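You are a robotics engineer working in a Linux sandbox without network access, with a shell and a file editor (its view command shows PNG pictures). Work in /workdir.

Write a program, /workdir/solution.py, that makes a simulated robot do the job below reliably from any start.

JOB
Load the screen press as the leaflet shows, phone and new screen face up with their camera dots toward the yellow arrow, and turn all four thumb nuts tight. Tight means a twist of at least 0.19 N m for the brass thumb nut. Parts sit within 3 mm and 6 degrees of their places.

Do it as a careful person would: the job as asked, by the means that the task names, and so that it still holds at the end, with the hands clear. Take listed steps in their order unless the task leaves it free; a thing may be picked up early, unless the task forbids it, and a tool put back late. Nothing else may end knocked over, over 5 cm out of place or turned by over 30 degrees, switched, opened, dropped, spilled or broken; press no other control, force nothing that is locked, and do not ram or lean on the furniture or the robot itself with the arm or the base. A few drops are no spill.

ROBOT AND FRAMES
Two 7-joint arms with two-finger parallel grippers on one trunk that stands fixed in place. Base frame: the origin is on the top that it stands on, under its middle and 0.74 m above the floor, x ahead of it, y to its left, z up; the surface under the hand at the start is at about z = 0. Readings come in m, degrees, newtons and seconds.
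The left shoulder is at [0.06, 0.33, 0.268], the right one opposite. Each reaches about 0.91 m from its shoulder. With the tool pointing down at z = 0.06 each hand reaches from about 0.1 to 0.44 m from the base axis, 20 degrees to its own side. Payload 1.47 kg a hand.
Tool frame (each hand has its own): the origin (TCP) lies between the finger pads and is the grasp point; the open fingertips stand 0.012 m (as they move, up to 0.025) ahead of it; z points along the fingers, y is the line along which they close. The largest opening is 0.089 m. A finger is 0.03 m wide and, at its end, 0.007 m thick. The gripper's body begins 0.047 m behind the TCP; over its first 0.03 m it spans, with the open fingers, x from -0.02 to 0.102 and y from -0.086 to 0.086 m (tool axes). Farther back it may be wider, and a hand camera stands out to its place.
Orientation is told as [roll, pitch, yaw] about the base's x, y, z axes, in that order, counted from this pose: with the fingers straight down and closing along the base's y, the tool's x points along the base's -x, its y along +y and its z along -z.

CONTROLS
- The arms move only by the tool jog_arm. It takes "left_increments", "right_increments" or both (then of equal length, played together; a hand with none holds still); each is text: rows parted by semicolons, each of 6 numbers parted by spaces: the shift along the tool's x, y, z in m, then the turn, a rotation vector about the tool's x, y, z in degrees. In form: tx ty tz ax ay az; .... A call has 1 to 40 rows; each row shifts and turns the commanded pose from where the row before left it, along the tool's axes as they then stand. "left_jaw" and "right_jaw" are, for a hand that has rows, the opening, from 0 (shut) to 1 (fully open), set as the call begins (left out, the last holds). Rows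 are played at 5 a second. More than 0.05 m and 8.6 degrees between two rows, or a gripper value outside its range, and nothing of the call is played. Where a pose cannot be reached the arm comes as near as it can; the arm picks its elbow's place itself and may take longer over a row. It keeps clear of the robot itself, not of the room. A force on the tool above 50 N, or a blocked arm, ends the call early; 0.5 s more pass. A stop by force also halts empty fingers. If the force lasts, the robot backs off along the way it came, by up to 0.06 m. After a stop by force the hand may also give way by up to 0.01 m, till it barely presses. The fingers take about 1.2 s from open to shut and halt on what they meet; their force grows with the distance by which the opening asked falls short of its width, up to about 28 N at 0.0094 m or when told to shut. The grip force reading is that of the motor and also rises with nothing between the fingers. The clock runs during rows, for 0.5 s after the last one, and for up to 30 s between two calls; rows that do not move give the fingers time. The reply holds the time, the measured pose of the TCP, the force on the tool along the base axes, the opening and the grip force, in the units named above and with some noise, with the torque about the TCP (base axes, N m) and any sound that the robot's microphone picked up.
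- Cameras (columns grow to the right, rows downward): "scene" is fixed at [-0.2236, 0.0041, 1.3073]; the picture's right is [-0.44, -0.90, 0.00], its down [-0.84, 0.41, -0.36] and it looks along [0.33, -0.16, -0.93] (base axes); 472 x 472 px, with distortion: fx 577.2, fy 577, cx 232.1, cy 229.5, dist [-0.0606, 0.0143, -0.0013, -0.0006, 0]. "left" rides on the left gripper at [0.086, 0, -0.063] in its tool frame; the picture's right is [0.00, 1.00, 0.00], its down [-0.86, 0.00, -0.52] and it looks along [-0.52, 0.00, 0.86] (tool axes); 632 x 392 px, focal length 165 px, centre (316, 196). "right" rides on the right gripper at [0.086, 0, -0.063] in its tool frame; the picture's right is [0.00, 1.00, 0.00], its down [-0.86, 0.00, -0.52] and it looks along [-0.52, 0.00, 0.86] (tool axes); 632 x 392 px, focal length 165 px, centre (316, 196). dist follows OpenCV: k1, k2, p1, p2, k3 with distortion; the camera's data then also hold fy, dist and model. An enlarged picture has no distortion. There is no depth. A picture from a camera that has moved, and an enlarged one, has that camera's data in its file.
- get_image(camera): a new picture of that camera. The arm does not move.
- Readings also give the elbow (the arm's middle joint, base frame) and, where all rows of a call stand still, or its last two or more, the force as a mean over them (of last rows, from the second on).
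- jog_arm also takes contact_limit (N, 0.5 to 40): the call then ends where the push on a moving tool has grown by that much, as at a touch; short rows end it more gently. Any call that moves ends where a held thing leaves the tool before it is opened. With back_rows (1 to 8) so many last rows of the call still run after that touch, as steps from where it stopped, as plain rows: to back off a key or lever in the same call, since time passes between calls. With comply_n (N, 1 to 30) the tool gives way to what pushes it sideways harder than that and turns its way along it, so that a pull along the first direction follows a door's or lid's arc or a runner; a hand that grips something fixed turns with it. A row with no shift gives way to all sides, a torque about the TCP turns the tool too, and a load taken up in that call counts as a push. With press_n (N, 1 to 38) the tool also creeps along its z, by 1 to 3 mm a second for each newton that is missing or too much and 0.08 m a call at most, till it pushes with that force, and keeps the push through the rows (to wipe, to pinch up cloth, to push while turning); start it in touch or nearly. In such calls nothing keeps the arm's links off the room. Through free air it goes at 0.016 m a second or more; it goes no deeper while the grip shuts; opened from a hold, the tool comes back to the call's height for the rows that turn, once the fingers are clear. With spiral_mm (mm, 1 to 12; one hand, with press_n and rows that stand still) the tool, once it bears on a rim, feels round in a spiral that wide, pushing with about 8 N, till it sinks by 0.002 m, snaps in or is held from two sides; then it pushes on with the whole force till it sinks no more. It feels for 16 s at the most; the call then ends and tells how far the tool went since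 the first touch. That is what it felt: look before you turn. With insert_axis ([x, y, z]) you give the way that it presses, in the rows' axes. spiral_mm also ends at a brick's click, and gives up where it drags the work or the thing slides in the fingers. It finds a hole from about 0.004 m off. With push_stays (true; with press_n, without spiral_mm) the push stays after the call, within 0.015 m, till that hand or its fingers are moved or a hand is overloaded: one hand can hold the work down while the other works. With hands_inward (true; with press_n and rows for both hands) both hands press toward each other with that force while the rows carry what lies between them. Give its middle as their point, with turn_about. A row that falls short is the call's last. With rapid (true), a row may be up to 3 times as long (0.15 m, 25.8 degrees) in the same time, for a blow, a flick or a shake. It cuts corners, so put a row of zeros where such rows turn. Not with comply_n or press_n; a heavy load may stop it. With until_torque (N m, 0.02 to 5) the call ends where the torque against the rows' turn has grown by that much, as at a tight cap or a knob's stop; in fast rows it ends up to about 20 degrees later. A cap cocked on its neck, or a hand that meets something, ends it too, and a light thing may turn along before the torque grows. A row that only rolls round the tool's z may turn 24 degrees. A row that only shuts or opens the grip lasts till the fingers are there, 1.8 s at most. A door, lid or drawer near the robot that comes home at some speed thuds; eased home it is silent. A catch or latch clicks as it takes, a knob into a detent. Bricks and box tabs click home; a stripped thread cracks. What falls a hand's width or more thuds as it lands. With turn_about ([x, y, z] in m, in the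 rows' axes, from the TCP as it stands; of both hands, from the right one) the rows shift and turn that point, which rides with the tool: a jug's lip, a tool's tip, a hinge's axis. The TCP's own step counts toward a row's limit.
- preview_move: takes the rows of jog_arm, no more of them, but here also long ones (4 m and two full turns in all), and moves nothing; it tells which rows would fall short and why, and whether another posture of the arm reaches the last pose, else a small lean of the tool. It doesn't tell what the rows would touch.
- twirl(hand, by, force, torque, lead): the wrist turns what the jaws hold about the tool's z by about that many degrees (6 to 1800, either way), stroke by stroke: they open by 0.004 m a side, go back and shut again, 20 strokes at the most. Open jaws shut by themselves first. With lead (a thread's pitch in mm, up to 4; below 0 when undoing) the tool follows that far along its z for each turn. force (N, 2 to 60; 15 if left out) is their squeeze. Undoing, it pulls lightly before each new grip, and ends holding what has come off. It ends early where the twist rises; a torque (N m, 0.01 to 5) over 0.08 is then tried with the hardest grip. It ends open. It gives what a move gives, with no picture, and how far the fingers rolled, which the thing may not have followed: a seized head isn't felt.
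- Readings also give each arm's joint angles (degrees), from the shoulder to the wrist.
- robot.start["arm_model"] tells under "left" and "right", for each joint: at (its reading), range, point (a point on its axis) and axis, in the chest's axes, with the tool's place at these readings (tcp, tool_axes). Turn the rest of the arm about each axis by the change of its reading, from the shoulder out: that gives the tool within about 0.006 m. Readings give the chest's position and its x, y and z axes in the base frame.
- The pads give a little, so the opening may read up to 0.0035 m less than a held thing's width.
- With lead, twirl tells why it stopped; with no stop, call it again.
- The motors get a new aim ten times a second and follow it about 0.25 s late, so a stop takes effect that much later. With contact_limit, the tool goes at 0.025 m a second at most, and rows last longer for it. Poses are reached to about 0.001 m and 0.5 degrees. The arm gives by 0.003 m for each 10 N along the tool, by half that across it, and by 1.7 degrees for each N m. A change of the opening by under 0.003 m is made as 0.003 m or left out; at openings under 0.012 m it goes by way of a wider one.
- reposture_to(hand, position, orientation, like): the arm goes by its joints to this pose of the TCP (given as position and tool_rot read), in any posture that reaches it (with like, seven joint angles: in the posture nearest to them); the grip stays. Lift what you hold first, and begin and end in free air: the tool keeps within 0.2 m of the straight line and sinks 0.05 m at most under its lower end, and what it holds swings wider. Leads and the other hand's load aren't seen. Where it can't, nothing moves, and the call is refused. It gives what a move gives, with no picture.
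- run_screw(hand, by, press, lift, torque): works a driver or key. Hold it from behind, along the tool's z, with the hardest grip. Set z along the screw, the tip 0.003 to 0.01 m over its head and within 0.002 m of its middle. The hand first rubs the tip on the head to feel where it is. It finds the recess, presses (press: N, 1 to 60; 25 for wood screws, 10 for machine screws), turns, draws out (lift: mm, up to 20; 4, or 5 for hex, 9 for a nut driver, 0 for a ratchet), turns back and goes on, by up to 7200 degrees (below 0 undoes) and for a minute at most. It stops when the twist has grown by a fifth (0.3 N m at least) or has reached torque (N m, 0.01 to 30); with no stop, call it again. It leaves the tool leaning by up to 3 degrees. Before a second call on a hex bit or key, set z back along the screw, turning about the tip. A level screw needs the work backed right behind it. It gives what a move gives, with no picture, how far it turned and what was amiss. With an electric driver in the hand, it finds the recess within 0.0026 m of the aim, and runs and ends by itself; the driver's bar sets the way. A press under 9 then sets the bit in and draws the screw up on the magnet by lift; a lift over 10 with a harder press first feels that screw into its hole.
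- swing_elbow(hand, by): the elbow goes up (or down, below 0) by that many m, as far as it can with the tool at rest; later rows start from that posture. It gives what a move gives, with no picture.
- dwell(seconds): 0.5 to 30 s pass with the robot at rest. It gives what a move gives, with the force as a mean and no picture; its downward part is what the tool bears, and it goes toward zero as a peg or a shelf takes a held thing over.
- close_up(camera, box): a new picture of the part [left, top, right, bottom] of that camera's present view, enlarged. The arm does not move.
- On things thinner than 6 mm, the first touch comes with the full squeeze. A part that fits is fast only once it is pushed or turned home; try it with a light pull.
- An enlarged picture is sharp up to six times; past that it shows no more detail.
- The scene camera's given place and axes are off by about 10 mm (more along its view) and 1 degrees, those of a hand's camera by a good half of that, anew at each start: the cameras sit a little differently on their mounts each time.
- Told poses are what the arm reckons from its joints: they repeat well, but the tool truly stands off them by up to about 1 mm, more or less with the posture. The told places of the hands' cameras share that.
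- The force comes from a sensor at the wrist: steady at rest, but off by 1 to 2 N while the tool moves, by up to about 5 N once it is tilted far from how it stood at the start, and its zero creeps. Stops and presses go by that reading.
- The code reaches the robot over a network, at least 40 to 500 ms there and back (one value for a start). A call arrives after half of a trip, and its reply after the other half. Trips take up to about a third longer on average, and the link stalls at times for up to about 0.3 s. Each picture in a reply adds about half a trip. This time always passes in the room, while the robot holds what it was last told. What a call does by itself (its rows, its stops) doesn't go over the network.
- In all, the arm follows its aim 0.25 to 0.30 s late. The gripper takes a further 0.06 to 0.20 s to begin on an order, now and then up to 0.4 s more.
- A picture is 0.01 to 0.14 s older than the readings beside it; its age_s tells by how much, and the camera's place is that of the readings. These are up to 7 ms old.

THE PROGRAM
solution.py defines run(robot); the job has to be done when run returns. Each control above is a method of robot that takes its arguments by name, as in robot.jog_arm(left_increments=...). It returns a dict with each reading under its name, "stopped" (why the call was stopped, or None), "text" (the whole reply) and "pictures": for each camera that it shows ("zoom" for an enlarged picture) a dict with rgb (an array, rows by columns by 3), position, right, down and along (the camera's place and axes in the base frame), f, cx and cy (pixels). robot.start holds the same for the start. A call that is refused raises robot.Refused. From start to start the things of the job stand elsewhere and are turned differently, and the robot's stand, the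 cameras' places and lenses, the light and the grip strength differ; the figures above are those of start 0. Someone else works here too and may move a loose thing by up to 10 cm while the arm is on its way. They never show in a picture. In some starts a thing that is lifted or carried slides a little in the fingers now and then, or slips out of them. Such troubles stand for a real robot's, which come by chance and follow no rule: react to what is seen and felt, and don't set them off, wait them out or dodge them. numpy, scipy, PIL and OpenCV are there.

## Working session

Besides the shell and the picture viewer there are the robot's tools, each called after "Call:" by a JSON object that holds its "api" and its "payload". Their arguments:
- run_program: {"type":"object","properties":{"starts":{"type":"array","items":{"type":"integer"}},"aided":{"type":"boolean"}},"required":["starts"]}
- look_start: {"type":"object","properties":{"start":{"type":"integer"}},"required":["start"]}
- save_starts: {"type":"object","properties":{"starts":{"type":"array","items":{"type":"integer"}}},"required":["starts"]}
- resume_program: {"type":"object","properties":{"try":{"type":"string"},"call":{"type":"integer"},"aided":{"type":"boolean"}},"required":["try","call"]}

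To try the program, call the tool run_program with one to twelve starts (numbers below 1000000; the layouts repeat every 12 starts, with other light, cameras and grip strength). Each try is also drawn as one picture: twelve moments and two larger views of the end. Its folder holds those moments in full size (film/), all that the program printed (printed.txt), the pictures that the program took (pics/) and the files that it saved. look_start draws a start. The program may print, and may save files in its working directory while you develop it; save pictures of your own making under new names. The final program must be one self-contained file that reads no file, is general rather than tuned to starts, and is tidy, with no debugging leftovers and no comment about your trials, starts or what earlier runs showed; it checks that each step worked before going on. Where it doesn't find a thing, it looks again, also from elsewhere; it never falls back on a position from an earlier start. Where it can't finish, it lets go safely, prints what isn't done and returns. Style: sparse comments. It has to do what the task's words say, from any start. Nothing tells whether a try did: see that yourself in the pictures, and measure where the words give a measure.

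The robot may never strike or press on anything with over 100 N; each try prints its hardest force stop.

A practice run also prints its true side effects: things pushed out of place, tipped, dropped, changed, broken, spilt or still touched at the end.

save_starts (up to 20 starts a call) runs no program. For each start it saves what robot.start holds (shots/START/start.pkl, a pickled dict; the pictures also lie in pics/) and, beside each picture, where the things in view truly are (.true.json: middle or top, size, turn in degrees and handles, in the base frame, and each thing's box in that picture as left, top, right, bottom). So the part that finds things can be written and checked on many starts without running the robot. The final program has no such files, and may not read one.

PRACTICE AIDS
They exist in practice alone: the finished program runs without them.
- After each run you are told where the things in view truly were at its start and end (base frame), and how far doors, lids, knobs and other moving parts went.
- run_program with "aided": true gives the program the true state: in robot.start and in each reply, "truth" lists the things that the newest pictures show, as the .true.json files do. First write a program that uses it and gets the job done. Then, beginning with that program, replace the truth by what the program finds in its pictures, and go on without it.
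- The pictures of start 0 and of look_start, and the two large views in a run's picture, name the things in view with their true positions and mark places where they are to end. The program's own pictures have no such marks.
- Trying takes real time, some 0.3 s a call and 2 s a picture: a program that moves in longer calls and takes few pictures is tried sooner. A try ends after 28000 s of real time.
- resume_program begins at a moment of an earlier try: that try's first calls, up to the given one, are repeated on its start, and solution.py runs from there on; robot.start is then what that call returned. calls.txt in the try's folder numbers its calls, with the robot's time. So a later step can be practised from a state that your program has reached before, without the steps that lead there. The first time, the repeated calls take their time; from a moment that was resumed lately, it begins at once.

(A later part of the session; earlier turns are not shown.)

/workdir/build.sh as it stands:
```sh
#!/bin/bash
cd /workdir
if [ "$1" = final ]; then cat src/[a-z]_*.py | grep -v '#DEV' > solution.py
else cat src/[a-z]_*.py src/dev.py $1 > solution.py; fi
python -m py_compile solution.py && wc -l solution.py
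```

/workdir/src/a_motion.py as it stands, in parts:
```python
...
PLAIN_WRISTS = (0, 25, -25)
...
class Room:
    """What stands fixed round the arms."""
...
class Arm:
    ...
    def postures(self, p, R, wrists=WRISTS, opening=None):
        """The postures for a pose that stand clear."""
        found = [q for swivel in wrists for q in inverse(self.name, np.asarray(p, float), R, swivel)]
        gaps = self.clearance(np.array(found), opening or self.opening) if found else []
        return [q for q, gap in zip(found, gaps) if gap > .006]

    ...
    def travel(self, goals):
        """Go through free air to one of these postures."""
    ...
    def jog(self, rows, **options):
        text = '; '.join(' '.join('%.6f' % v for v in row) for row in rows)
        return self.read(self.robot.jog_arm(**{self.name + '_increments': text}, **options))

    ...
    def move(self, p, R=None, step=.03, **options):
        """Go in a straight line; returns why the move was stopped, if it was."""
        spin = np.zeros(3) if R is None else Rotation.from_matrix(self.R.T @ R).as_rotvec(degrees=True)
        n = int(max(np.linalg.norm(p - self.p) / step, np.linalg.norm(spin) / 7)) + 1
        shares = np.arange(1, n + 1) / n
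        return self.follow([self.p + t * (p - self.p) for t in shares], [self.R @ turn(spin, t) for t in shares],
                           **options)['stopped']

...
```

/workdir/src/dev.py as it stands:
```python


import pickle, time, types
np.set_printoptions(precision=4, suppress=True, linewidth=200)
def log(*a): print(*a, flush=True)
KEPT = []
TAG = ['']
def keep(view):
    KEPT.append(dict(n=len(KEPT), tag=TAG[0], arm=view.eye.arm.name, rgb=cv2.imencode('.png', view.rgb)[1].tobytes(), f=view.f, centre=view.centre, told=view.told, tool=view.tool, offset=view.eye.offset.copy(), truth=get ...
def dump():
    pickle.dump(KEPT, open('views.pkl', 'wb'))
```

View /workdir/runs/016_start27/film.png

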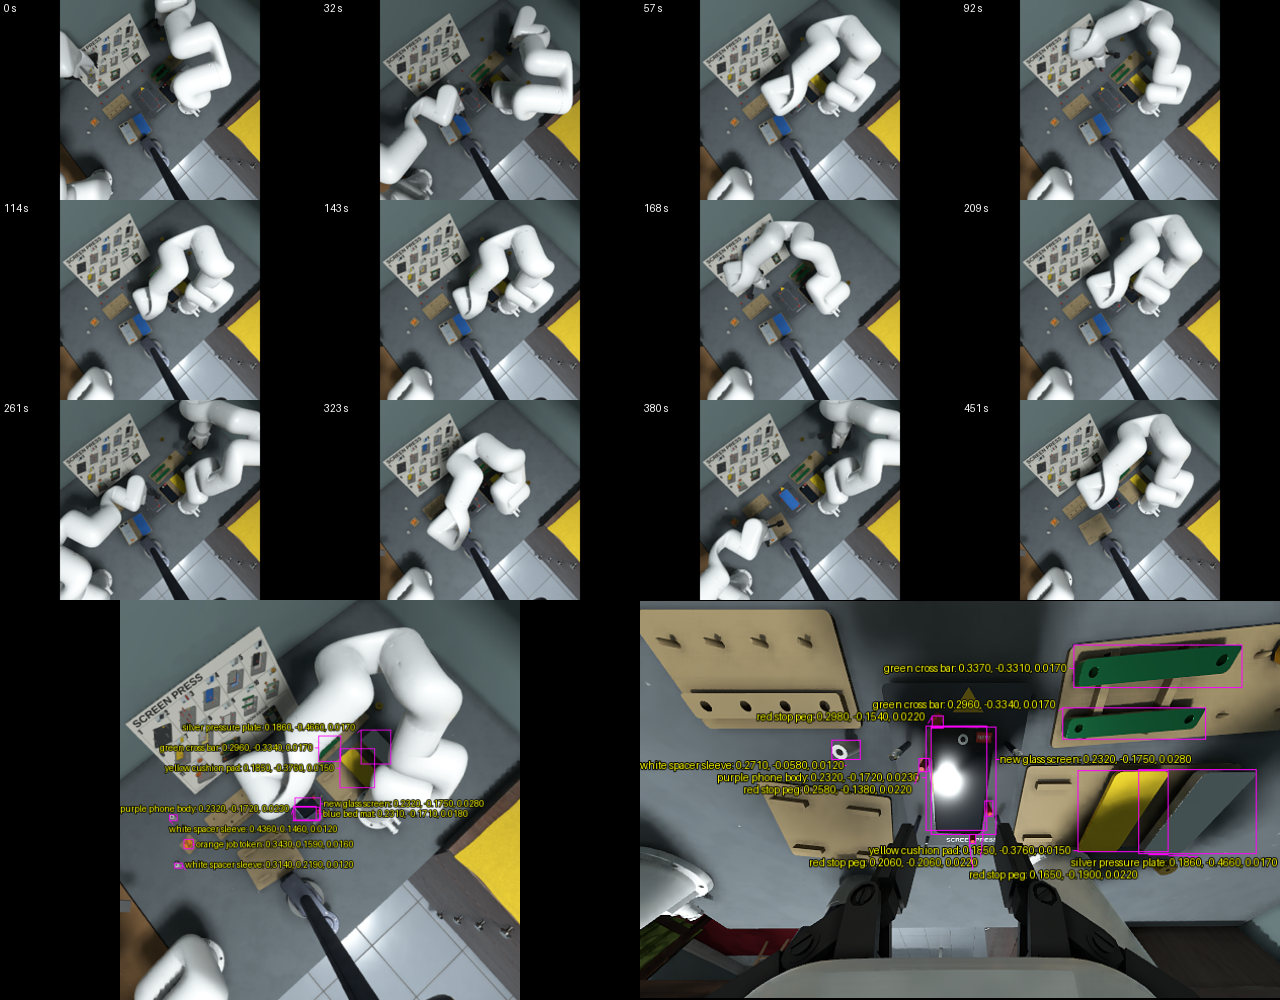

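```bash
cd /workdir; head -24 runs/016_start27/printed.txt; tail -12 runs/016_start27/calls.txt | cut -c1-330; ls runs/016_start27
```

```text
calibrated left 20 [-2.5  2.4  1.2] [0.   0.02 0.69] [ 0.2316 -0.1719  0.016 ] 0.0 [-0.02  0.05] rms 0.19
calibrated right 32 [2.4 3.2 1.4] [0.3  0.17 0.18] [ 0.2312 -0.1715  0.016 ] 0.02 [0.01 0.03] rms 0.21
leaflet (array([ 0.4511, -0.1574,  0.    ]), -0.10094364599849233, np.float64(0.40598107363128666))
red peg [ 0.4   -0.257  0.016] 0.82
  seen right [ 0.4002 -0.2565  0.0161] [ 0.3  0.  -0.3] 0.77 2
  near -120 0 True [ 0.7  1.  -2.6] 0.96 [ 0.  -0.1 -0.4] 0.77 [ 143.  -33. -116.  125.  138.  -48.   -6.]
   held [0.38 0.49 0.1 ] [-0.  -0.8  0. ] 0.82 0.0082
   held [1.4  0.45 0.05] [0.  0.2 0. ] 0.68 0.0082
   lower [ 0.32 -0.22  9.37] [-0.4  0.2  0.2]
   lower [ 0.72 -0.32  9.57] [-0.3 -0.2  0.2]
   lower [-0.68 -0.02 10.07] [-0.2 -0.2  0.1]
   lower [ 0.62 -0.72  0.07] [-0.3 -0.1  1. ]
  seated -161 short 0.1 [106.  -7. -48. 158. 168. -27.  50.]
  check [ 0.6 -0.2 -0.1] 0.57 t 150.7
red peg [ 0.396 -0.094  0.016] 0.89
  seen right [ 0.396  -0.0943  0.016 ] [ 0.5  0.2 -0.4] 0.78 2
  near 120 0 True [ 0.7 -0.4 -1.7] 0.94 [ 0.3  0.1 -0.6] 0.78 [ -0.  38.  50. 108. 143. -52. 128.]
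   held [ 0.32 -0.95 -0.07] [ 0.  -0.1  0. ] 0.78 0.0082
   held [-0.24  0.43 -0.14] [ 0.  0. -0.] 0.39 0.0082
   lower [ 0.57 -0.68  8.56] [-0.1 -0.3  0.2]
   lower [ 0.37 -0.58 -0.34] [ 0.4 -0.7  0.7]
  seated -136 short -0.3 [-52.  14. 103. 157. 152. -30.  33.]
  check [ 0.2  0.7 -0. ] 0.44 t 209.2
red peg [0.414 0.009 0.015] 0.91
306 436.0 s jog_arm
307 437.3 s jog_arm
308 438.7 s jog_arm
309 440.8 s jog_arm
310 441.0 s close_up
311 442.7 s jog_arm
312 444.2 s jog_arm
313 446.3 s reposture_to
314 446.5 s preview_move
315 448.1 s jog_arm
316 449.7 s jog_arm
317 451.0 s jog_arm
calls.txt
film
film.png
pics
printed.txt
solution.py
views.pkl
```

```bash
cd /workdir; cat > solution.py <<'E'
def run(robot):
    s=robot.start
    print(s['text'][:900])
    robot.get_image(camera='right')
    for k in range(8):
        r=robot.jog_arm(right_increments='0 0 0.01 0 0 0')
        print(r['right_position'],r['right_force'],r['right_opening'],r['right_grasp_force'],r['stopped'])
        if k%2 or r['stopped']: robot.get_image(camera='right')
        if r['stopped']: print(r['text']); break
E
```

```text
(no output)
```

Call:
{"api": "resume_program", "payload": {"try": "016_start27", "call": 313}}

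```text
start 27: the program ran to its end; ended at 456 s after 13 calls; force stops 0; side effects: pr phone is still touched; pr screen is still touched; picture: runs/017_start27/film.png
truly, at the start (base frame, m): blue bed mat middle [0.149, -0.043, 0.015], turned -99.0 degrees; purple phone body middle [0.164, 0.046, 0.017], turned -99.0 degrees; new glass screen middle [0.185, -0.286, 0.014], turned -90.0 degrees; yellow cushion pad middle [0.185, -0.376, 0.015], turned -90.0 degrees; silver pressure plate middle [0.186, -0.466, 0.017], turned -90.0 degrees; red stop peg middle [0.397, -0.095, 0.016], turned -47.0 degrees; white spacer sleeve middle [0.436, 0.146, 0.012], turned 135.0 degrees; red stop peg middle [0.401, -0.257, 0.016], turned 118.0 degrees; white spacer sleeve middle [0.271, -0.058, 0.012], turned -147.0 degrees; red stop peg middle [0.415, 0.008, 0.016], turned -9.0 degrees; white spacer sleeve middle [0.314, 0.219, 0.012], turned 121.0 degrees; red stop peg middle [0.402, 0.06, 0.016], turned -92.0 degrees; white spacer sleeve middle [0.4, -0.148, 0.012], turned -17.0 degrees; green cross bar middle [0.296, -0.334, 0.017], turned -86.0 degrees; green cross bar middle [0.337, -0.331, 0.017], turned -86.0 degrees; orange job token middle [0.343, 0.159, 0.016], turned -80.0 degrees
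truly, at the end (base frame, m): purple phone body middle [0.232, -0.172, 0.023], turned -90.0 degrees; new glass screen middle [0.231, -0.173, 0.035], turned -87.0 degrees; yellow cushion pad middle [0.185, -0.376, 0.015], turned -90.0 degrees; silver pressure plate middle [0.186, -0.466, 0.017], turned -90.0 degrees; red stop peg middle [0.206, -0.206, 0.022], turned 57.0 degrees; white spacer sleeve middle [0.436, 0.146, 0.012], turned 135.0 degrees; red stop peg middle [0.165, -0.19, 0.022], turned 80.0 degrees; white spacer sleeve middle [0.271, -0.058, 0.012], turned -147.0 degrees; red stop peg middle [0.258, -0.138, 0.022], turned -84.0 degrees; white spacer sleeve middle [0.314, 0.219, 0.012], turned 121.0 degrees; red stop peg middle [0.298, -0.154, 0.022], turned 163.0 degrees; white spacer sleeve middle [0.4, -0.148, 0.012], turned -17.0 degrees; green cross bar middle [0.296, -0.334, 0.017], turned -86.0 degrees; green cross bar middle [0.337, -0.331, 0.017], turned -86.0 degrees; orange job token middle [0.343, 0.159, 0.016], turned -80.0 degrees; brass thumb nut middle [0.353, -0.447, 0.012], turned 54.0 degrees
t: 446.0
left_position: [0.3197, 0.3702, 0.1699]
left_tool_rot: [0.0, -0.2, 44.8]
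left_force: [0.3, -0.2, -0.2]
left_wrist_torque: [0.02, 0.04, 0.0]
left_opening: 0.0632
left_grasp_force: 0.0
left_joint angles: [-6.8, -39.8, -1.9, 160.8, -1.5, 58.8, -142.7]
left_elbow: [-0.087, 0.314, 0.527]
right_position: [0.2318, -0.1712, 0.1251]
right_tool_rot: [0.1, 0.4, -179.7]
right_force: [-0.1, -0.2, 0.0]
right_wrist_torque: [0.03, -0.02, 0.01]
right_opening: 0.0575
right_grasp_force: 16.6
right_joint angles: [117.5, -19.8, -62.2, 144.8, 155.4, -47.3, -106.3]
right_elbow: [0.1362, -0.3761, 0.5521]
chest position: [-0.0001, -0.0, 0.268]
chest axes: [[1.0, 0.0001, 0.0], [-0.0001, 1.0, 0.0], [0.0, 0.0, 1.0]]
[0.2314, -0.1716, 0.1151] [-0.5, -0.2, -0.3] 0.0575 16.4 None
[0.2316, -0.1716, 0.105] [-0.4, -0.4, 0.4] 0.0575 16.1 None
[0.2316, -0.1715, 0.0955] [-0.5, -0.3, 0.1] 0.0575 16.6 None
[0.2316, -0.1709, 0.085] [-0.5, -0.2, 0.0] 0.0575 16.5 None
[0.2318, -0.1709, 0.0766] [0.1, -0.6, 3.7] 0.0575 17.1 None
[0.2319, -0.1717, 0.0653] [-0.4, -0.4, 1.3] 0.0575 15.5 None
[0.2318, -0.172, 0.0555] [-1.0, -0.7, 0.9] 0.0575 16.0 None
[0.2317, -0.172, 0.0493] [-0.9, -1.0, 14.9] 0.0544 6.6 None
```

```bash
cd /workdir; ls runs/017_start27/pics; python - <<'E'
from PIL import Image
import glob
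fs=sorted(glob.glob('/workdir/runs/017_start27/pics/*right.png'))[-5:]
W=Image.new('RGB',(632*2,392*3))
for k,f in enumerate(fs): W.paste(Image.open(f),(632*(k%2),392*(k//2)))
W.save('/workdir/v/a.png')
E
```

```text
354_right.json
354_right.png
358_right.json
358_right.png
361_right.json
361_right.png
364_right.json
364_right.png
367_right.json
367_right.png
```

View /workdir/v/a.png

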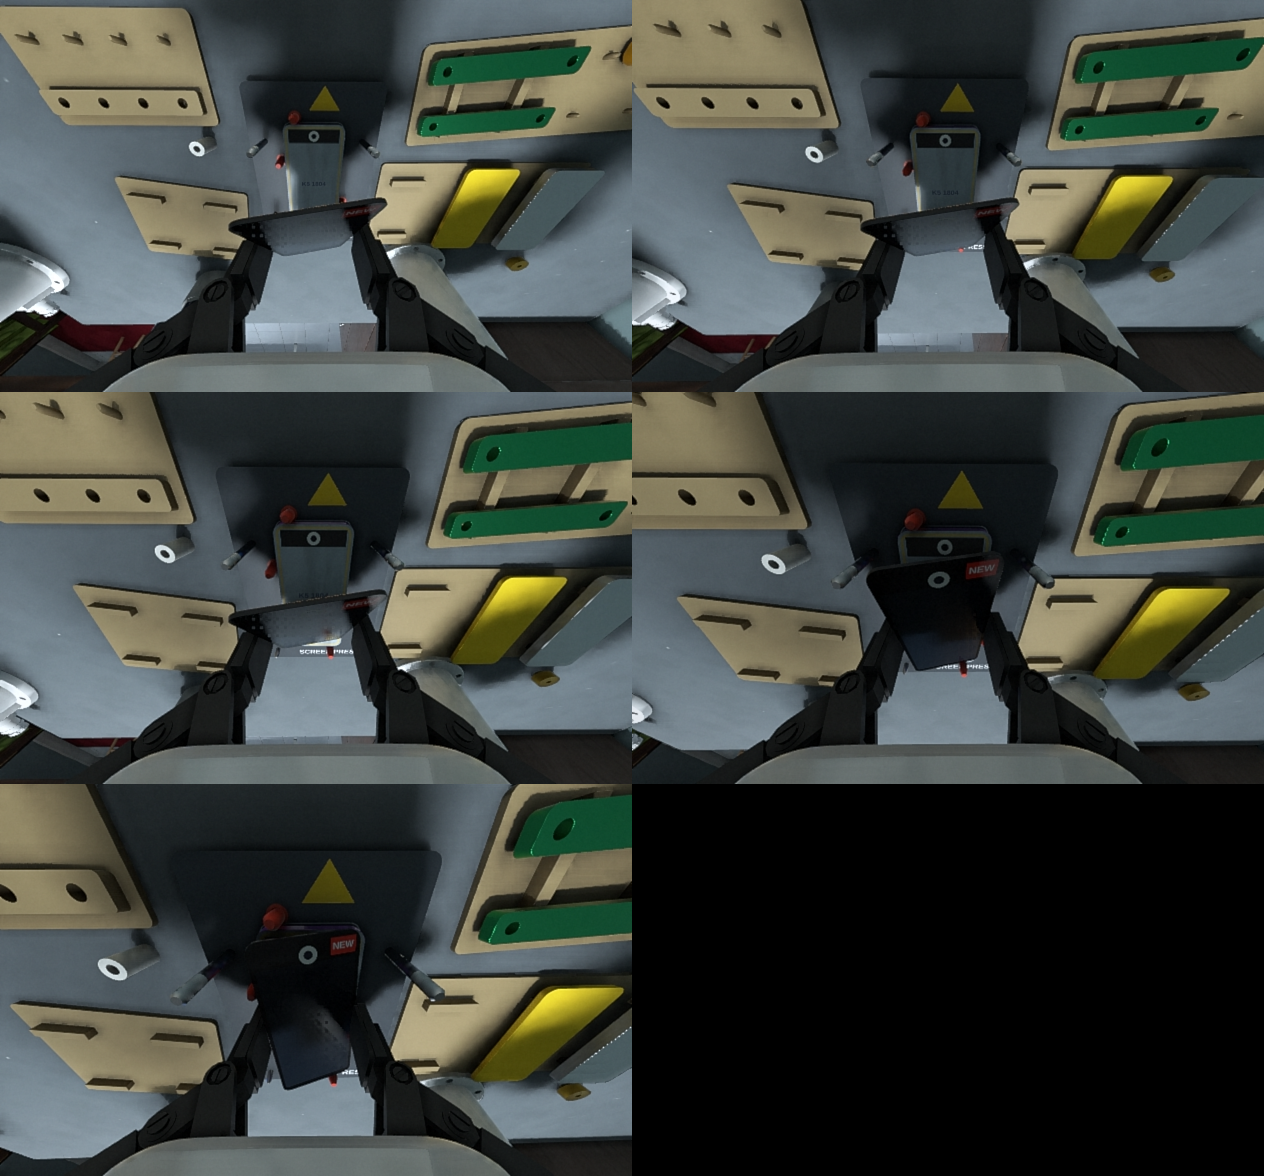

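```bash
cd /workdir; cat > solution.py <<'E'
def run(robot):
    s=robot.start
    robot.get_image(camera='right')
    for k,d in enumerate((.004,.008,.012,.03,.03)):
        r=robot.jog_arm(right_increments='0 0 %f 0 0 0; 0 0 0 0 0 0'%-d)
        print(r['t'],r['right_position'],r['right_force'],r['right_opening'],r['right_grasp_force'],r['stopped'])
        robot.get_image(camera='right')
    for k in range(2):
        r=robot.dwell(seconds=3)
        print(r['t'],r['right_position'],r['right_force'],r['right_opening'],r['right_grasp_force'],r['stopped'])
        robot.get_image(camera='right')
E
cat > dev/last.py <<'E'
from PIL import Image
import glob,sys
d=sorted(glob.glob('/workdir/runs/*'))[-1]; n=int(sys.argv[1]); c=3
fs=sorted(f for f in glob.glob(d+'/pics/*.png') if 'scene' not in f and '/000_' not in f)[-n:]
W=Image.new('RGB',(421*c,261*((n+c-1)//c)))
for k,f in enumerate(fs): W.paste(Image.open(f).resize((421,261),Image.LANCZOS),(421*(k%c),261*(k//c)))
W.save('/workdir/v/a.png')
E
```

```text
(no output)
```

Call:
{"api": "resume_program", "payload": {"try": "016_start27", "call": 309}}

```text
start 27: the program ran to its end; ended at 456 s after 15 calls; force stops 0; side effects: pr screen is still touched; picture: runs/018_start27/film.png
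truly, at the start (base frame, m): blue bed mat middle [0.149, -0.043, 0.015], turned -99.0 degrees; purple phone body middle [0.164, 0.046, 0.017], turned -99.0 degrees; new glass screen middle [0.185, -0.286, 0.014], turned -90.0 degrees; yellow cushion pad middle [0.185, -0.376, 0.015], turned -90.0 degrees; silver pressure plate middle [0.186, -0.466, 0.017], turned -90.0 degrees; red stop peg middle [0.397, -0.095, 0.016], turned -47.0 degrees; white spacer sleeve middle [0.436, 0.146, 0.012], turned 135.0 degrees; red stop peg middle [0.401, -0.257, 0.016], turned 118.0 degrees; white spacer sleeve middle [0.271, -0.058, 0.012], turned -147.0 degrees; red stop peg middle [0.415, 0.008, 0.016], turned -9.0 degrees; white spacer sleeve middle [0.314, 0.219, 0.012], turned 121.0 degrees; red stop peg middle [0.402, 0.06, 0.016], turned -92.0 degrees; white spacer sleeve middle [0.4, -0.148, 0.012], turned -17.0 degrees; green cross bar middle [0.296, -0.334, 0.017], turned -86.0 degrees; green cross bar middle [0.337, -0.331, 0.017], turned -86.0 degrees; orange job token middle [0.343, 0.159, 0.016], turned -80.0 degrees
truly, at the end (base frame, m): blue bed mat middle [0.231, -0.171, 0.018], turned 90.0 degrees; purple phone body middle [0.232, -0.172, 0.023], turned -90.0 degrees; new glass screen middle [0.185, -0.284, 0.1], turned -84.0 degrees; yellow cushion pad middle [0.185, -0.376, 0.015], turned -90.0 degrees; silver pressure plate middle [0.186, -0.466, 0.017], turned -90.0 degrees; red stop peg middle [0.206, -0.205, 0.022], turned 57.0 degrees; white spacer sleeve middle [0.436, 0.146, 0.012], turned 135.0 degrees; red stop peg middle [0.165, -0.19, 0.022], turned 80.0 degrees; white spacer sleeve middle [0.271, -0.058, 0.012], turned -147.0 degrees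; red stop peg middle [0.258, -0.138, 0.022], turned -84.0 degrees; white spacer sleeve middle [0.314, 0.219, 0.012], turned 121.0 degrees; red stop peg middle [0.298, -0.154, 0.022], turned 163.0 degrees; white spacer sleeve middle [0.4, -0.148, 0.012], turned -17.0 degrees; green cross bar middle [0.296, -0.334, 0.017], turned -86.0 degrees; green cross bar middle [0.337, -0.331, 0.017], turned -86.0 degrees; orange job token middle [0.343, 0.159, 0.016], turned -80.0 degrees
441.9 [0.1848, -0.284, 0.0363] [-0.5, -0.4, 0.1] 0.0581 18.3 None
443.4 [0.1848, -0.2844, 0.044] [-0.5, -0.3, -0.2] 0.0581 17.7 None
444.8 [0.1848, -0.2844, 0.0545] [-1.9, -0.3, -7.2] 0.0581 17.9 None
446.2 [0.1882, -0.2809, 0.0886] [4.0, 5.7, 1.2] 0.0581 17.7 None
447.7 [0.1851, -0.284, 0.1168] [0.9, 0.1, 0.7] 0.0575 16.3 None
451.7 [0.1851, -0.284, 0.1166] [0.7, 0.3, 0.0] 0.0575 16.1 None
455.7 [0.1851, -0.284, 0.1166] [0.6, 0.2, 0.2] 0.0575 16.1 None
```

```bash
cd /workdir; python dev/last.py 8
```

```text
(no output)
```

View /workdir/v/a.png

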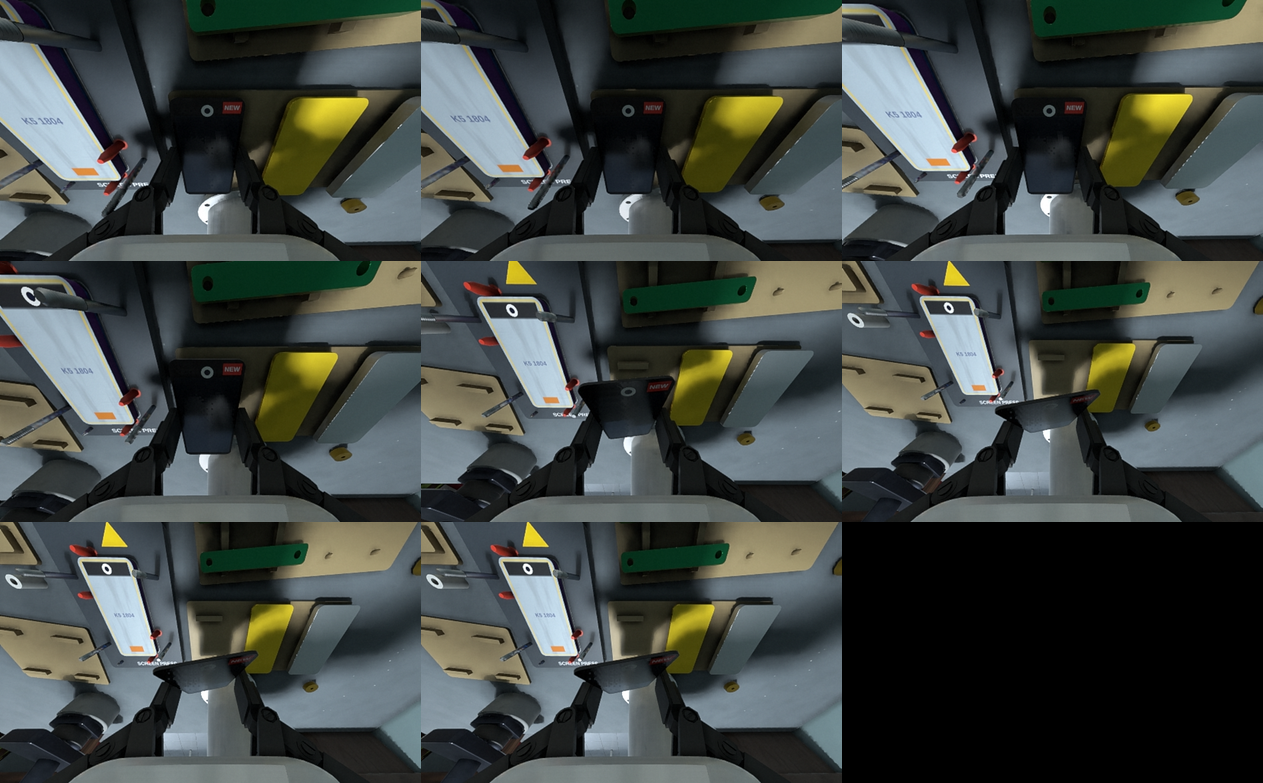

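```bash
cd /workdir; cat > solution.py <<'E'
import numpy as np
def run(robot):
    robot.close_up(camera='right',box=[216,210,416,334])
    for k,d in enumerate((.012,.003,.003,.003,.003,.003,.003,.005,.005)):
        r=robot.jog_arm(right_increments='0 0 %f 0 0 0; 0 0 0 0 0 0; 0 0 0 0 0 0; 0 0 0 0 0 0'%-d)
        print(r['right_position'],r['right_force'],r['right_wrist_torque'],r['right_joint angles'])
        if k in (3,8): robot.close_up(camera='right',box=[216,210,416,334])
    robot.close_up(camera='left',box=[0,0,632,392])
    robot.close_up(camera='scene',box=[200,130,360,290])
E
```

```text
(no output)
```

Call:
{"api": "resume_program", "payload": {"try": "016_start27", "call": 309}}

```text
start 27: the program ran to its end; ended at 456 s after 14 calls; force stops 0; side effects: pr screen is still touched; picture: runs/019_start27/film.png
truly, at the start (base frame, m): blue bed mat middle [0.149, -0.043, 0.015], turned -99.0 degrees; purple phone body middle [0.164, 0.046, 0.017], turned -99.0 degrees; new glass screen middle [0.185, -0.286, 0.014], turned -90.0 degrees; yellow cushion pad middle [0.185, -0.376, 0.015], turned -90.0 degrees; silver pressure plate middle [0.186, -0.466, 0.017], turned -90.0 degrees; red stop peg middle [0.397, -0.095, 0.016], turned -47.0 degrees; white spacer sleeve middle [0.436, 0.146, 0.012], turned 135.0 degrees; red stop peg middle [0.401, -0.257, 0.016], turned 118.0 degrees; white spacer sleeve middle [0.271, -0.058, 0.012], turned -147.0 degrees; red stop peg middle [0.415, 0.008, 0.016], turned -9.0 degrees; white spacer sleeve middle [0.314, 0.219, 0.012], turned 121.0 degrees; red stop peg middle [0.402, 0.06, 0.016], turned -92.0 degrees; white spacer sleeve middle [0.4, -0.148, 0.012], turned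 -17.0 degrees; green cross bar middle [0.296, -0.334, 0.017], turned -86.0 degrees; green cross bar middle [0.337, -0.331, 0.017], turned -86.0 degrees; orange job token middle [0.343, 0.159, 0.016], turned -80.0 degrees
truly, at the end (base frame, m): blue bed mat middle [0.231, -0.171, 0.018], turned 90.0 degrees; purple phone body middle [0.232, -0.172, 0.023], turned -90.0 degrees; new glass screen middle [0.186, -0.282, 0.055], turned -90.0 degrees; yellow cushion pad middle [0.185, -0.376, 0.015], turned -90.0 degrees; silver pressure plate middle [0.186, -0.466, 0.017], turned -90.0 degrees; red stop peg middle [0.206, -0.205, 0.022], turned 57.0 degrees; white spacer sleeve middle [0.436, 0.146, 0.012], turned 135.0 degrees; red stop peg middle [0.165, -0.19, 0.022], turned 80.0 degrees; white spacer sleeve middle [0.271, -0.058, 0.012], turned -147.0 degrees; red stop peg middle [0.258, -0.138, 0.022], turned -84.0 degrees; white spacer sleeve middle [0.314, 0.219, 0.012], turned 121.0 degrees; red stop peg middle [0.298, -0.154, 0.022], turned 163.0 degrees; white spacer sleeve middle [0.4, -0.148, 0.012], turned -17.0 degrees; green cross bar middle [0.296, -0.334, 0.017], turned -86.0 degrees; green cross bar middle [0.337, -0.331, 0.017], turned -86.0 degrees; orange job token middle [0.343, 0.159, 0.016], turned -80.0 degrees
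[0.1847, -0.2842, 0.0447] [-0.5, -0.5, -0.2] [0.08, -0.06, 0.0] [65.3, -16.6, -33.3, 167.8, 159.2, -27.5, -128.5]
[0.1844, -0.2844, 0.0478] [-0.2, -0.5, -0.1] [0.08, -0.01, 0.01] [65.0, -17.5, -32.9, 167.8, 159.0, -28.5, -128.2]
[0.1842, -0.2845, 0.0505] [-0.4, -0.3, -0.1] [0.05, -0.05, 0.0] [64.8, -18.3, -32.5, 167.8, 158.9, -29.4, -127.9]
[0.1842, -0.2846, 0.0528] [-1.1, -0.4, -2.4] [0.1, -0.16, -0.02] [64.4, -19.2, -31.9, 167.9, 158.6, -30.0, -127.4]
[0.1845, -0.2845, 0.0538] [-2.5, 0.9, -6.9] [0.22, -0.34, -0.14] [64.4, -19.7, -31.8, 168.0, 158.5, -30.3, -127.5]
[0.1841, -0.2843, 0.0566] [-3.0, 0.4, -8.9] [0.21, -0.47, -0.11] [64.2, -20.7, -31.4, 168.0, 158.4, -31.2, -127.2]
[0.1867, -0.2825, 0.0621] [-1.5, 5.1, -2.9] [0.24, -0.23, -0.28] [64.3, -21.5, -31.9, 167.1, 158.9, -32.6, -127.7]
[0.1862, -0.2824, 0.0678] [0.0, 3.5, -0.7] [0.17, -0.09, -0.16] [64.4, -22.5, -31.6, 166.7, 159.0, -34.4, -127.8]
[0.1863, -0.2821, 0.0725] [-1.7, 5.9, -2.4] [0.27, -0.13, -0.32] [64.0, -23.8, -31.4, 166.5, 159.1, -35.7, -127.7]
```

```bash
cd /workdir; sed -i 's/c=3/c=int(sys.argv[2]) if sys.argv[2:] else 3; w,h=1264\/\/c,784\/\/c/; s/421/w/g; s/261/h/g' dev/last.py; python dev/last.py 5 2
```

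```text
(no output)
```

View /workdir/v/a.png

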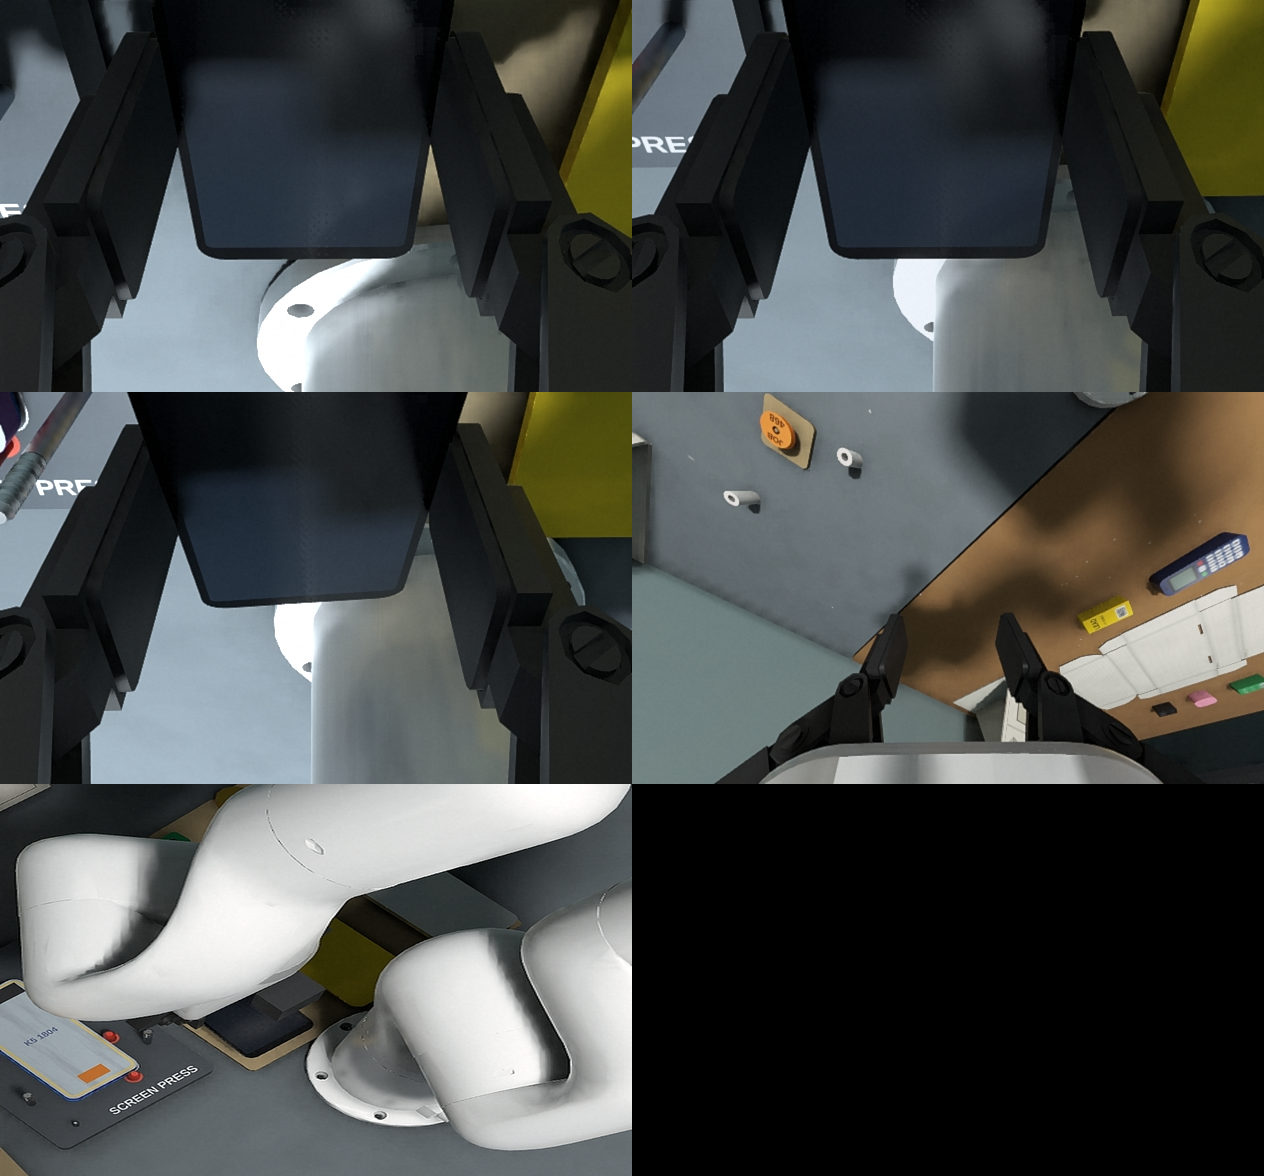

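```bash
cd /workdir; cat > /tmp/m.py <<'E'

def run(robot):
    room=Room(); A=Arm(robot,'right',room); A.jaw=.053
    R=A.R.copy(); p0=A.p.copy()
    A.move(p0+[0,0,.012],R); A.move(p0+[.035,0,.014],R)
    for y,z in ((-.284,.06),(-.284,.075),(-.284,.10),(-.284,.125),(-.284,.16),(-.31,.125),(-.34,.125),(-.38,.125),(-.38,.075),(-.34,.075),(-.34,.06),(-.34,.05),(-.31,.075)):
        A.move(np.array([.235,A.p[1],z]),R); A.move(np.array([.235,y,z]),R); A.jog([np.zeros(6)]*3); f,t=A.force,A.torque
        s=A.move(np.array([.178,y,z]),R,contact_limit=2,rest=0); A.jog([np.zeros(6)]*3)
        print(y,z,'far end x %.4f z %.4f'%(A.p[0]-.062,A.p[2]-.0185),(A.force-f).round(1),(A.torque-t).round(2),A.q[0],str(s)[:60])
        A.move(A.p+[.02,0,0],R)
E
./build.sh /tmp/m.py
```

```text
1298 solution.py
```

Call:
{"api": "resume_program", "payload": {"try": "016_start27", "call": 309}}

```text
start 27: the program ran to its end; ended at 559 s after 80 calls; force stops 0; side effects: pr screen is still touched; picture: runs/020_start27/film.png
truly, at the start (base frame, m): blue bed mat middle [0.149, -0.043, 0.015], turned -99.0 degrees; purple phone body middle [0.164, 0.046, 0.017], turned -99.0 degrees; new glass screen middle [0.185, -0.286, 0.014], turned -90.0 degrees; yellow cushion pad middle [0.185, -0.376, 0.015], turned -90.0 degrees; silver pressure plate middle [0.186, -0.466, 0.017], turned -90.0 degrees; red stop peg middle [0.397, -0.095, 0.016], turned -47.0 degrees; white spacer sleeve middle [0.436, 0.146, 0.012], turned 135.0 degrees; red stop peg middle [0.401, -0.257, 0.016], turned 118.0 degrees; white spacer sleeve middle [0.271, -0.058, 0.012], turned -147.0 degrees; red stop peg middle [0.415, 0.008, 0.016], turned -9.0 degrees; white spacer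 sleeve middle [0.314, 0.219, 0.012], turned 121.0 degrees; red stop peg middle [0.402, 0.06, 0.016], turned -92.0 degrees; white spacer sleeve middle [0.4, -0.148, 0.012], turned -17.0 degrees; green cross bar middle [0.296, -0.334, 0.017], turned -86.0 degrees; green cross bar middle [0.337, -0.331, 0.017], turned -86.0 degrees; orange job token middle [0.343, 0.159, 0.016], turned -80.0 degrees
truly, at the end (base frame, m): blue bed mat middle [0.231, -0.171, 0.018], turned 90.0 degrees; purple phone body middle [0.232, -0.172, 0.023], turned -90.0 degrees; new glass screen middle [0.222, -0.311, 0.057], turned -90.0 degrees; yellow cushion pad middle [0.185, -0.376, 0.015], turned -90.0 degrees; silver pressure plate middle [0.186, -0.466, 0.017], turned -90.0 degrees; red stop peg middle [0.206, -0.205, 0.022], turned 57.0 degrees; white spacer sleeve middle [0.436, 0.146, 0.012], turned 135.0 degrees; red stop peg middle [0.165, -0.19, 0.022], turned 80.0 degrees; white spacer sleeve middle [0.271, -0.058, 0.012], turned -147.0 degrees; red stop peg middle [0.258, -0.138, 0.022], turned -84.0 degrees; white spacer sleeve middle [0.314, 0.219, 0.012], turned 121.0 degrees; red stop peg middle [0.298, -0.154, 0.022], turned 163.0 degrees; white spacer sleeve middle [0.4, -0.148, 0.012], turned -17.0 degrees; green cross bar middle [0.296, -0.334, 0.017], turned -86.0 degrees; green cross bar middle [0.337, -0.331, 0.017], turned -86.0 degrees; orange job token middle [0.343, 0.159, 0.016], turned -80.0 degrees
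-0.284 0.06 far end x 0.1354 z 0.0417 [ 1.  -0.1 -0.2] [ 0.03 -0.03  0.02] 68.5 stopped in row 2 (right hand): the force on the tool changed
-0.284 0.075 far end x 0.1357 z 0.0571 [0.6 0.3 0. ] [-0.03  0.05  0.01] 68.1 stopped in row 2 (right hand): the force on the tool changed
-0.284 0.1 far end x 0.1355 z 0.0819 [0.8 0.5 0.3] [-0.04  0.    0.01] 67.5 stopped in row 2 (right hand): the force on the tool changed
-0.284 0.125 far end x 0.1228 z 0.1069 [ 1.   0.2 -0.1] [ 0.   -0.02  0.01] 97.1 stopped in row 2 (right hand): the force on the tool changed
-0.284 0.16 far end x 0.1229 z 0.1415 [-0.2  0.2 -0.2] [-0.02 -0.03  0.01] 96.7 None
-0.31 0.125 far end x 0.1290 z 0.1063 [ 1.2  0.4 -0.4] [-0.01 -0.04  0.  ] 90.3 stopped in row 2 (right hand): the force on the tool changed
-0.34 0.125 far end x 0.1289 z 0.1070 [ 1.  -0.  -0.3] [ 0.02 -0.05 -0.02] 82.1 stopped in row 2 (right hand): the force on the tool changed
-0.38 0.125 far end x 0.1237 z 0.1068 [ 0.6 -0.2  0.2] [ 0.04  0.02 -0.01] 68.4 stopped in row 2 (right hand): the force on the tool changed
-0.38 0.075 far end x 0.1338 z 0.0564 [ 1.   0.4 -0.2] [-0.02 -0.01 -0.03] 70.9 stopped in row 2 (right hand): the force on the tool changed
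-0.34 0.075 far end x 0.1404 z 0.0558 [1.2 0.  0.2] [ 0.02 -0.07 -0.03] 83.8 stopped in row 2 (right hand): the force on the tool changed
-0.34 0.06 far end x 0.1403 z 0.0416 [ 1.6  0.1 -0.4] [-0.04 -0.06 -0.03] 84.2 stopped in row 2 (right hand): the force on the tool changed
-0.34 0.05 far end x 0.1348 z 0.0311 [ 0.  -0.   0.1] [0.01 0.01 0.  ] 83.8 None
-0.31 0.075 far end x 0.1401 z 0.0566 [ 1.  -0.   0.1] [-0.09 -0.04  0.04] 90.7 stopped in row 2 (right hand): the force on the tool changed
```

```bash
cd /workdir; cat > /tmp/m.py <<'E'

def run(robot):
    room=Room(); A=Arm(robot,'right',room); A.jaw=.053
    R=A.R.copy(); p0=A.p.copy()
    A.move(p0+[0,0,.008],R); A.move(p0+[.035,0,.008],R); A.move(np.array([.23,-.284,.125]),R); A.move(np.array([.2,-.03,.125]),R)
    for y,z in ((-.0,.25),(-.0,.2),(-.0,.16),(0,.125),(0,.10),(0,.075),(0,.055),(-.05,.125),(-.05,.075)):
        A.move(np.array([.19,A.p[1],z]),R); A.move(np.array([.19,y,z]),R); A.jog([np.zeros(6)]*3); f,t=A.force,A.torque
        s=A.move(np.array([.10,y,z]),R,contact_limit=2,rest=0); tx=A.reply['text']; A.jog([np.zeros(6)]*3)
        print(y,z,'far end x %.4f z %.4f'%(A.p[0]-.062,A.p[2]-.0185),(A.force-f).round(1),(A.torque-t).round(2),str(s)[:60] if s else tx[-200:].split('\n')[-1])
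        A.move(A.p+[.02,0,0],R)
E
./build.sh /tmp/m.py
```

```text
1298 solution.py
```

Call:
{"api": "resume_program", "payload": {"try": "016_start27", "call": 309}}

```text
start 27: the program ran to its end; ended at 509 s after 58 calls; force stops 0; side effects: pr screen is still touched; picture: runs/021_start27/film.png
truly, at the start (base frame, m): blue bed mat middle [0.149, -0.043, 0.015], turned -99.0 degrees; purple phone body middle [0.164, 0.046, 0.017], turned -99.0 degrees; new glass screen middle [0.185, -0.286, 0.014], turned -90.0 degrees; yellow cushion pad middle [0.185, -0.376, 0.015], turned -90.0 degrees; silver pressure plate middle [0.186, -0.466, 0.017], turned -90.0 degrees; red stop peg middle [0.397, -0.095, 0.016], turned -47.0 degrees; white spacer sleeve middle [0.436, 0.146, 0.012], turned 135.0 degrees; red stop peg middle [0.401, -0.257, 0.016], turned 118.0 degrees; white spacer sleeve middle [0.271, -0.058, 0.012], turned -147.0 degrees; red stop peg middle [0.415, 0.008, 0.016], turned -9.0 degrees; white spacer sleeve middle [0.314, 0.219, 0.012], turned 121.0 degrees; red stop peg middle [0.402, 0.06, 0.016], turned -92.0 degrees; white spacer sleeve middle [0.4, -0.148, 0.012], turned -17.0 degrees; green cross bar middle [0.296, -0.334, 0.017], turned -86.0 degrees; green cross bar middle [0.337, -0.331, 0.017], turned -86.0 degrees; orange job token middle [0.343, 0.159, 0.016], turned -80.0 degrees
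truly, at the end (base frame, m): blue bed mat middle [0.231, -0.171, 0.018], turned 90.0 degrees; purple phone body middle [0.232, -0.172, 0.023], turned -90.0 degrees; new glass screen middle [0.212, -0.049, 0.093], turned -90.0 degrees; yellow cushion pad middle [0.185, -0.376, 0.015], turned -90.0 degrees; silver pressure plate middle [0.186, -0.466, 0.017], turned -90.0 degrees; red stop peg middle [0.206, -0.205, 0.022], turned 57.0 degrees; white spacer sleeve middle [0.436, 0.146, 0.012], turned 135.0 degrees; red stop peg middle [0.165, -0.19, 0.022], turned 80.0 degrees; white spacer sleeve middle [0.271, -0.058, 0.012], turned -147.0 degrees; red stop peg middle [0.258, -0.138, 0.022], turned -84.0 degrees; white spacer sleeve middle [0.314, 0.219, 0.012], turned 121.0 degrees; red stop peg middle [0.298, -0.154, 0.022], turned 163.0 degrees; green cross bar middle [0.296, -0.334, 0.017], turned -86.0 degrees; green cross bar middle [0.337, -0.331, 0.017], turned -86.0 degrees; orange job token middle [0.343, 0.159, 0.016], turned -80.0 degrees; brass thumb nut middle [0.353, -0.447, 0.012], turned 54.0 degrees
-0.0 0.25 far end x 0.1182 z 0.2326 [ 0.3 -0.1 -0.2] [0.01 0.01 0.  ] chest axes: [[1.0, 0.0, 0.0], [0.0, 1.0, 0.0], [0.0, 0.0, 1.0]]
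-0.0 0.2 far end x 0.1304 z 0.2276 [-0.1  0.   0.4] [-0.02  0.    0.  ] chest axes: [[1.0, 0.0, 0.0], [0.0, 1.0, 0.0], [0.0, 0.0, 1.0]]
-0.0 0.16 far end x 0.1310 z 0.2133 [ 0.1  0.  -0. ] [-0.04  0.01  0.  ] chest axes: [[1.0, 0.0, 0.0], [0.0, 1.0, 0.0], [0.0, 0.0, 1.0]]
0 0.125 far end x 0.1322 z 0.2038 [0.2 0.1 0. ] [-0.01  0.04  0.  ] chest axes: [[1.0, 0.0, 0.0], [0.0, 1.0, 0.0], [0.0, 0.0, 1.0]]
0 0.1 far end x 0.1311 z 0.1962 [-0.   0.  -0.1] [ 0.01 -0.01  0.  ] chest axes: [[1.0, 0.0, 0.0], [0.0, 1.0, 0.0], [0.0, 0.0, 1.0]]
0 0.075 far end x 0.1316 z 0.1890 [-0.2  0.3 -0. ] [-0.04 -0.04  0.  ] chest axes: [[1.0, 0.0, 0.0], [0.0, 1.0, 0.0], [0.0, 0.0, 1.0]]
0 0.055 far end x 0.1326 z 0.1819 [-0.   0.   0.1] [-0.02 -0.02 -0.01] chest axes: [[1.0, 0.0, 0.0], [0.0, 1.0, 0.0], [0.0, 0.0, 1.0]]
-0.05 0.125 far end x 0.1134 z 0.1065 [-0.   0.1  0.3] [ 0.   -0.01 -0.01] chest axes: [[1.0, 0.0, 0.0], [0.0, 1.0, 0.0], [0.0, 0.0, 1.0]]
-0.05 0.075 far end x 0.1301 z 0.0931 [-0.3  0.2  0.1] [-0.05 -0.09  0.  ] chest axes: [[1.0, 0.0, 0.0], [0.0, 1.0, 0.0], [0.0, 0.0, 1.0]]
```

```bash
cd /workdir; cat > /tmp/m.py <<'E'

def run(robot):
    room=Room(); A=Arm(robot,'right',room); A.jaw=.053; A.other=Arm(robot,'left',room)
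    R=A.R.copy(); p0=A.p.copy()
    A.move(p0+[0,0,.008],R); A.move(p0+[.035,0,.008],R); A.move(np.array([.23,-.284,.125]),R)
    A.travel(A.postures(np.array([.2,0,.2]),R,PLAIN_WRISTS)); print(A.q)
    for y,z in ((-.0,.25),(-.0,.2),(-.0,.16),(0,.125),(0,.10),(0,.075),(0,.055),(-.05,.125),(-.05,.075)):
        A.move(np.array([.19,A.p[1],z]),R); A.move(np.array([.19,y,z]),R); A.jog([np.zeros(6)]*3); f,t=A.force,A.torque
        s=A.move(np.array([.10,y,z]),R,contact_limit=2,rest=0); tx=A.reply['text']; A.jog([np.zeros(6)]*3)
        print(y,z,'far end x %.4f z %.4f'%(A.p[0]-.062,A.p[2]-.0185),(A.force-f).round(1),(A.torque-t).round(2),str(s)[:60] if s else tx[:100].split('\n')[0],A.q)
        A.move(A.p+[.02,0,0],R)
E
./build.sh /tmp/m.py
```

```text
1299 solution.py
```

Call:
{"api": "resume_program", "payload": {"try": "016_start27", "call": 309}}

```text
start 27: the program crashed; ended at 448 s after 12 calls; force stops 0; side effects: pr screen is still touched; picture: runs/022_start27/film.png
truly, at the start (base frame, m): blue bed mat middle [0.149, -0.043, 0.015], turned -99.0 degrees; purple phone body middle [0.164, 0.046, 0.017], turned -99.0 degrees; new glass screen middle [0.185, -0.286, 0.014], turned -90.0 degrees; yellow cushion pad middle [0.185, -0.376, 0.015], turned -90.0 degrees; silver pressure plate middle [0.186, -0.466, 0.017], turned -90.0 degrees; red stop peg middle [0.397, -0.095, 0.016], turned -47.0 degrees; white spacer sleeve middle [0.436, 0.146, 0.012], turned 135.0 degrees; red stop peg middle [0.401, -0.257, 0.016], turned 118.0 degrees; white spacer sleeve middle [0.271, -0.058, 0.012], turned -147.0 degrees; red stop peg middle [0.415, 0.008, 0.016], turned -9.0 degrees; white spacer sleeve middle [0.314, 0.219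, 0.012], turned 121.0 degrees; red stop peg middle [0.402, 0.06, 0.016], turned -92.0 degrees; white spacer sleeve middle [0.4, -0.148, 0.012], turned -17.0 degrees; green cross bar middle [0.296, -0.334, 0.017], turned -86.0 degrees; green cross bar middle [0.337, -0.331, 0.017], turned -86.0 degrees; orange job token middle [0.343, 0.159, 0.016], turned -80.0 degrees
truly, at the end (base frame, m): blue bed mat middle [0.231, -0.171, 0.018], turned 90.0 degrees; purple phone body middle [0.232, -0.172, 0.023], turned -90.0 degrees; new glass screen middle [0.428, -0.197, 0.203], turned -91.0 degrees; yellow cushion pad middle [0.185, -0.376, 0.015], turned -90.0 degrees; silver pressure plate middle [0.186, -0.466, 0.017], turned -90.0 degrees; white spacer sleeve middle [0.436, 0.146, 0.012], turned 135.0 degrees; white spacer sleeve middle [0.271, -0.058, 0.012], turned -147.0 degrees; red stop peg middle [0.258, -0.138, 0.022], turned -84.0 degrees; white spacer sleeve middle [0.314, 0.219, 0.012], turned 121.0 degrees; red stop peg middle [0.298, -0.154, 0.022], turned 163.0 degrees; white spacer sleeve middle [0.4, -0.148, 0.012], turned -17.0 degrees; green cross bar middle [0.296, -0.334, 0.017], turned -86.0 degrees; green cross bar middle [0.337, -0.331, 0.017], turned -86.0 degrees; orange job token middle [0.343, 0.159, 0.016], turned -80.0 degrees; brass thumb nut middle [0.353, -0.447, 0.012], turned 54.0 degrees; brass thumb nut middle [0.486, -0.497, 0.007], turned 157.0 degrees
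refused right [  66.  -26.  -37.  155.  159.  -48. -134.] [  7. -34.  53. 140.  29.  65.  42.] [ 0.2 -0.   0.2]
refused right [  66.  -26.  -37.  155.  159.  -48. -134.] [ 67. -20.   1. 141.  -0.  58.  67.] [0.2 0.  0.2]
refused right [  66.  -26.  -37.  155.  159.  -48. -134.] [  2. -50.  34. 155.  26.  71.  16.] [ 0.26  -0.158  0.2  ]
refused right [  66.  -26.  -37.  155.  159.  -48. -134.] [ 36. -30.   8. 148.  94.   9. -46.] [ 0.418 -0.034  0.338]
refused right [  66.  -26.  -37.  155.  159.  -48. -134.] [ 66. -23. -18. 148.  79.   5. -34.] [ 0.407 -0.009  0.267]
refused right [  66.  -26.  -37.  155.  159.  -48. -134.] [ 34. -38.  -2. 155.  93.  12. -59.] [ 0.435 -0.121  0.323]
refused right [ 53. -28. -16. 152. 124. -20. -88.] [  7. -34.  53. 140.  29.  65.  42.] [ 0.2 -0.   0.2]
refused right [ 53. -28. -16. 152. 124. -20. -88.] [ 67. -20.   1. 141.  -0.  58.  67.] [0.2 0.  0.2]
Traceback (most recent call last):
  File "solution.py", line 1294, in run
    A.travel(A.postures(np.array([.2,0,.2]),R,PLAIN_WRISTS)); print(A.q)
    ~~~~~~~~^^^^^^^^^^^^^^^^^^^^^^^^^^^^^^^^^^^^^^^^^^^^^^^^
  File "solution.py", line 322, in travel
    raise Unreachable('the %s arm is refused its way' % self.name)
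<run_path>.Unreachable: the right arm is refused its way
```

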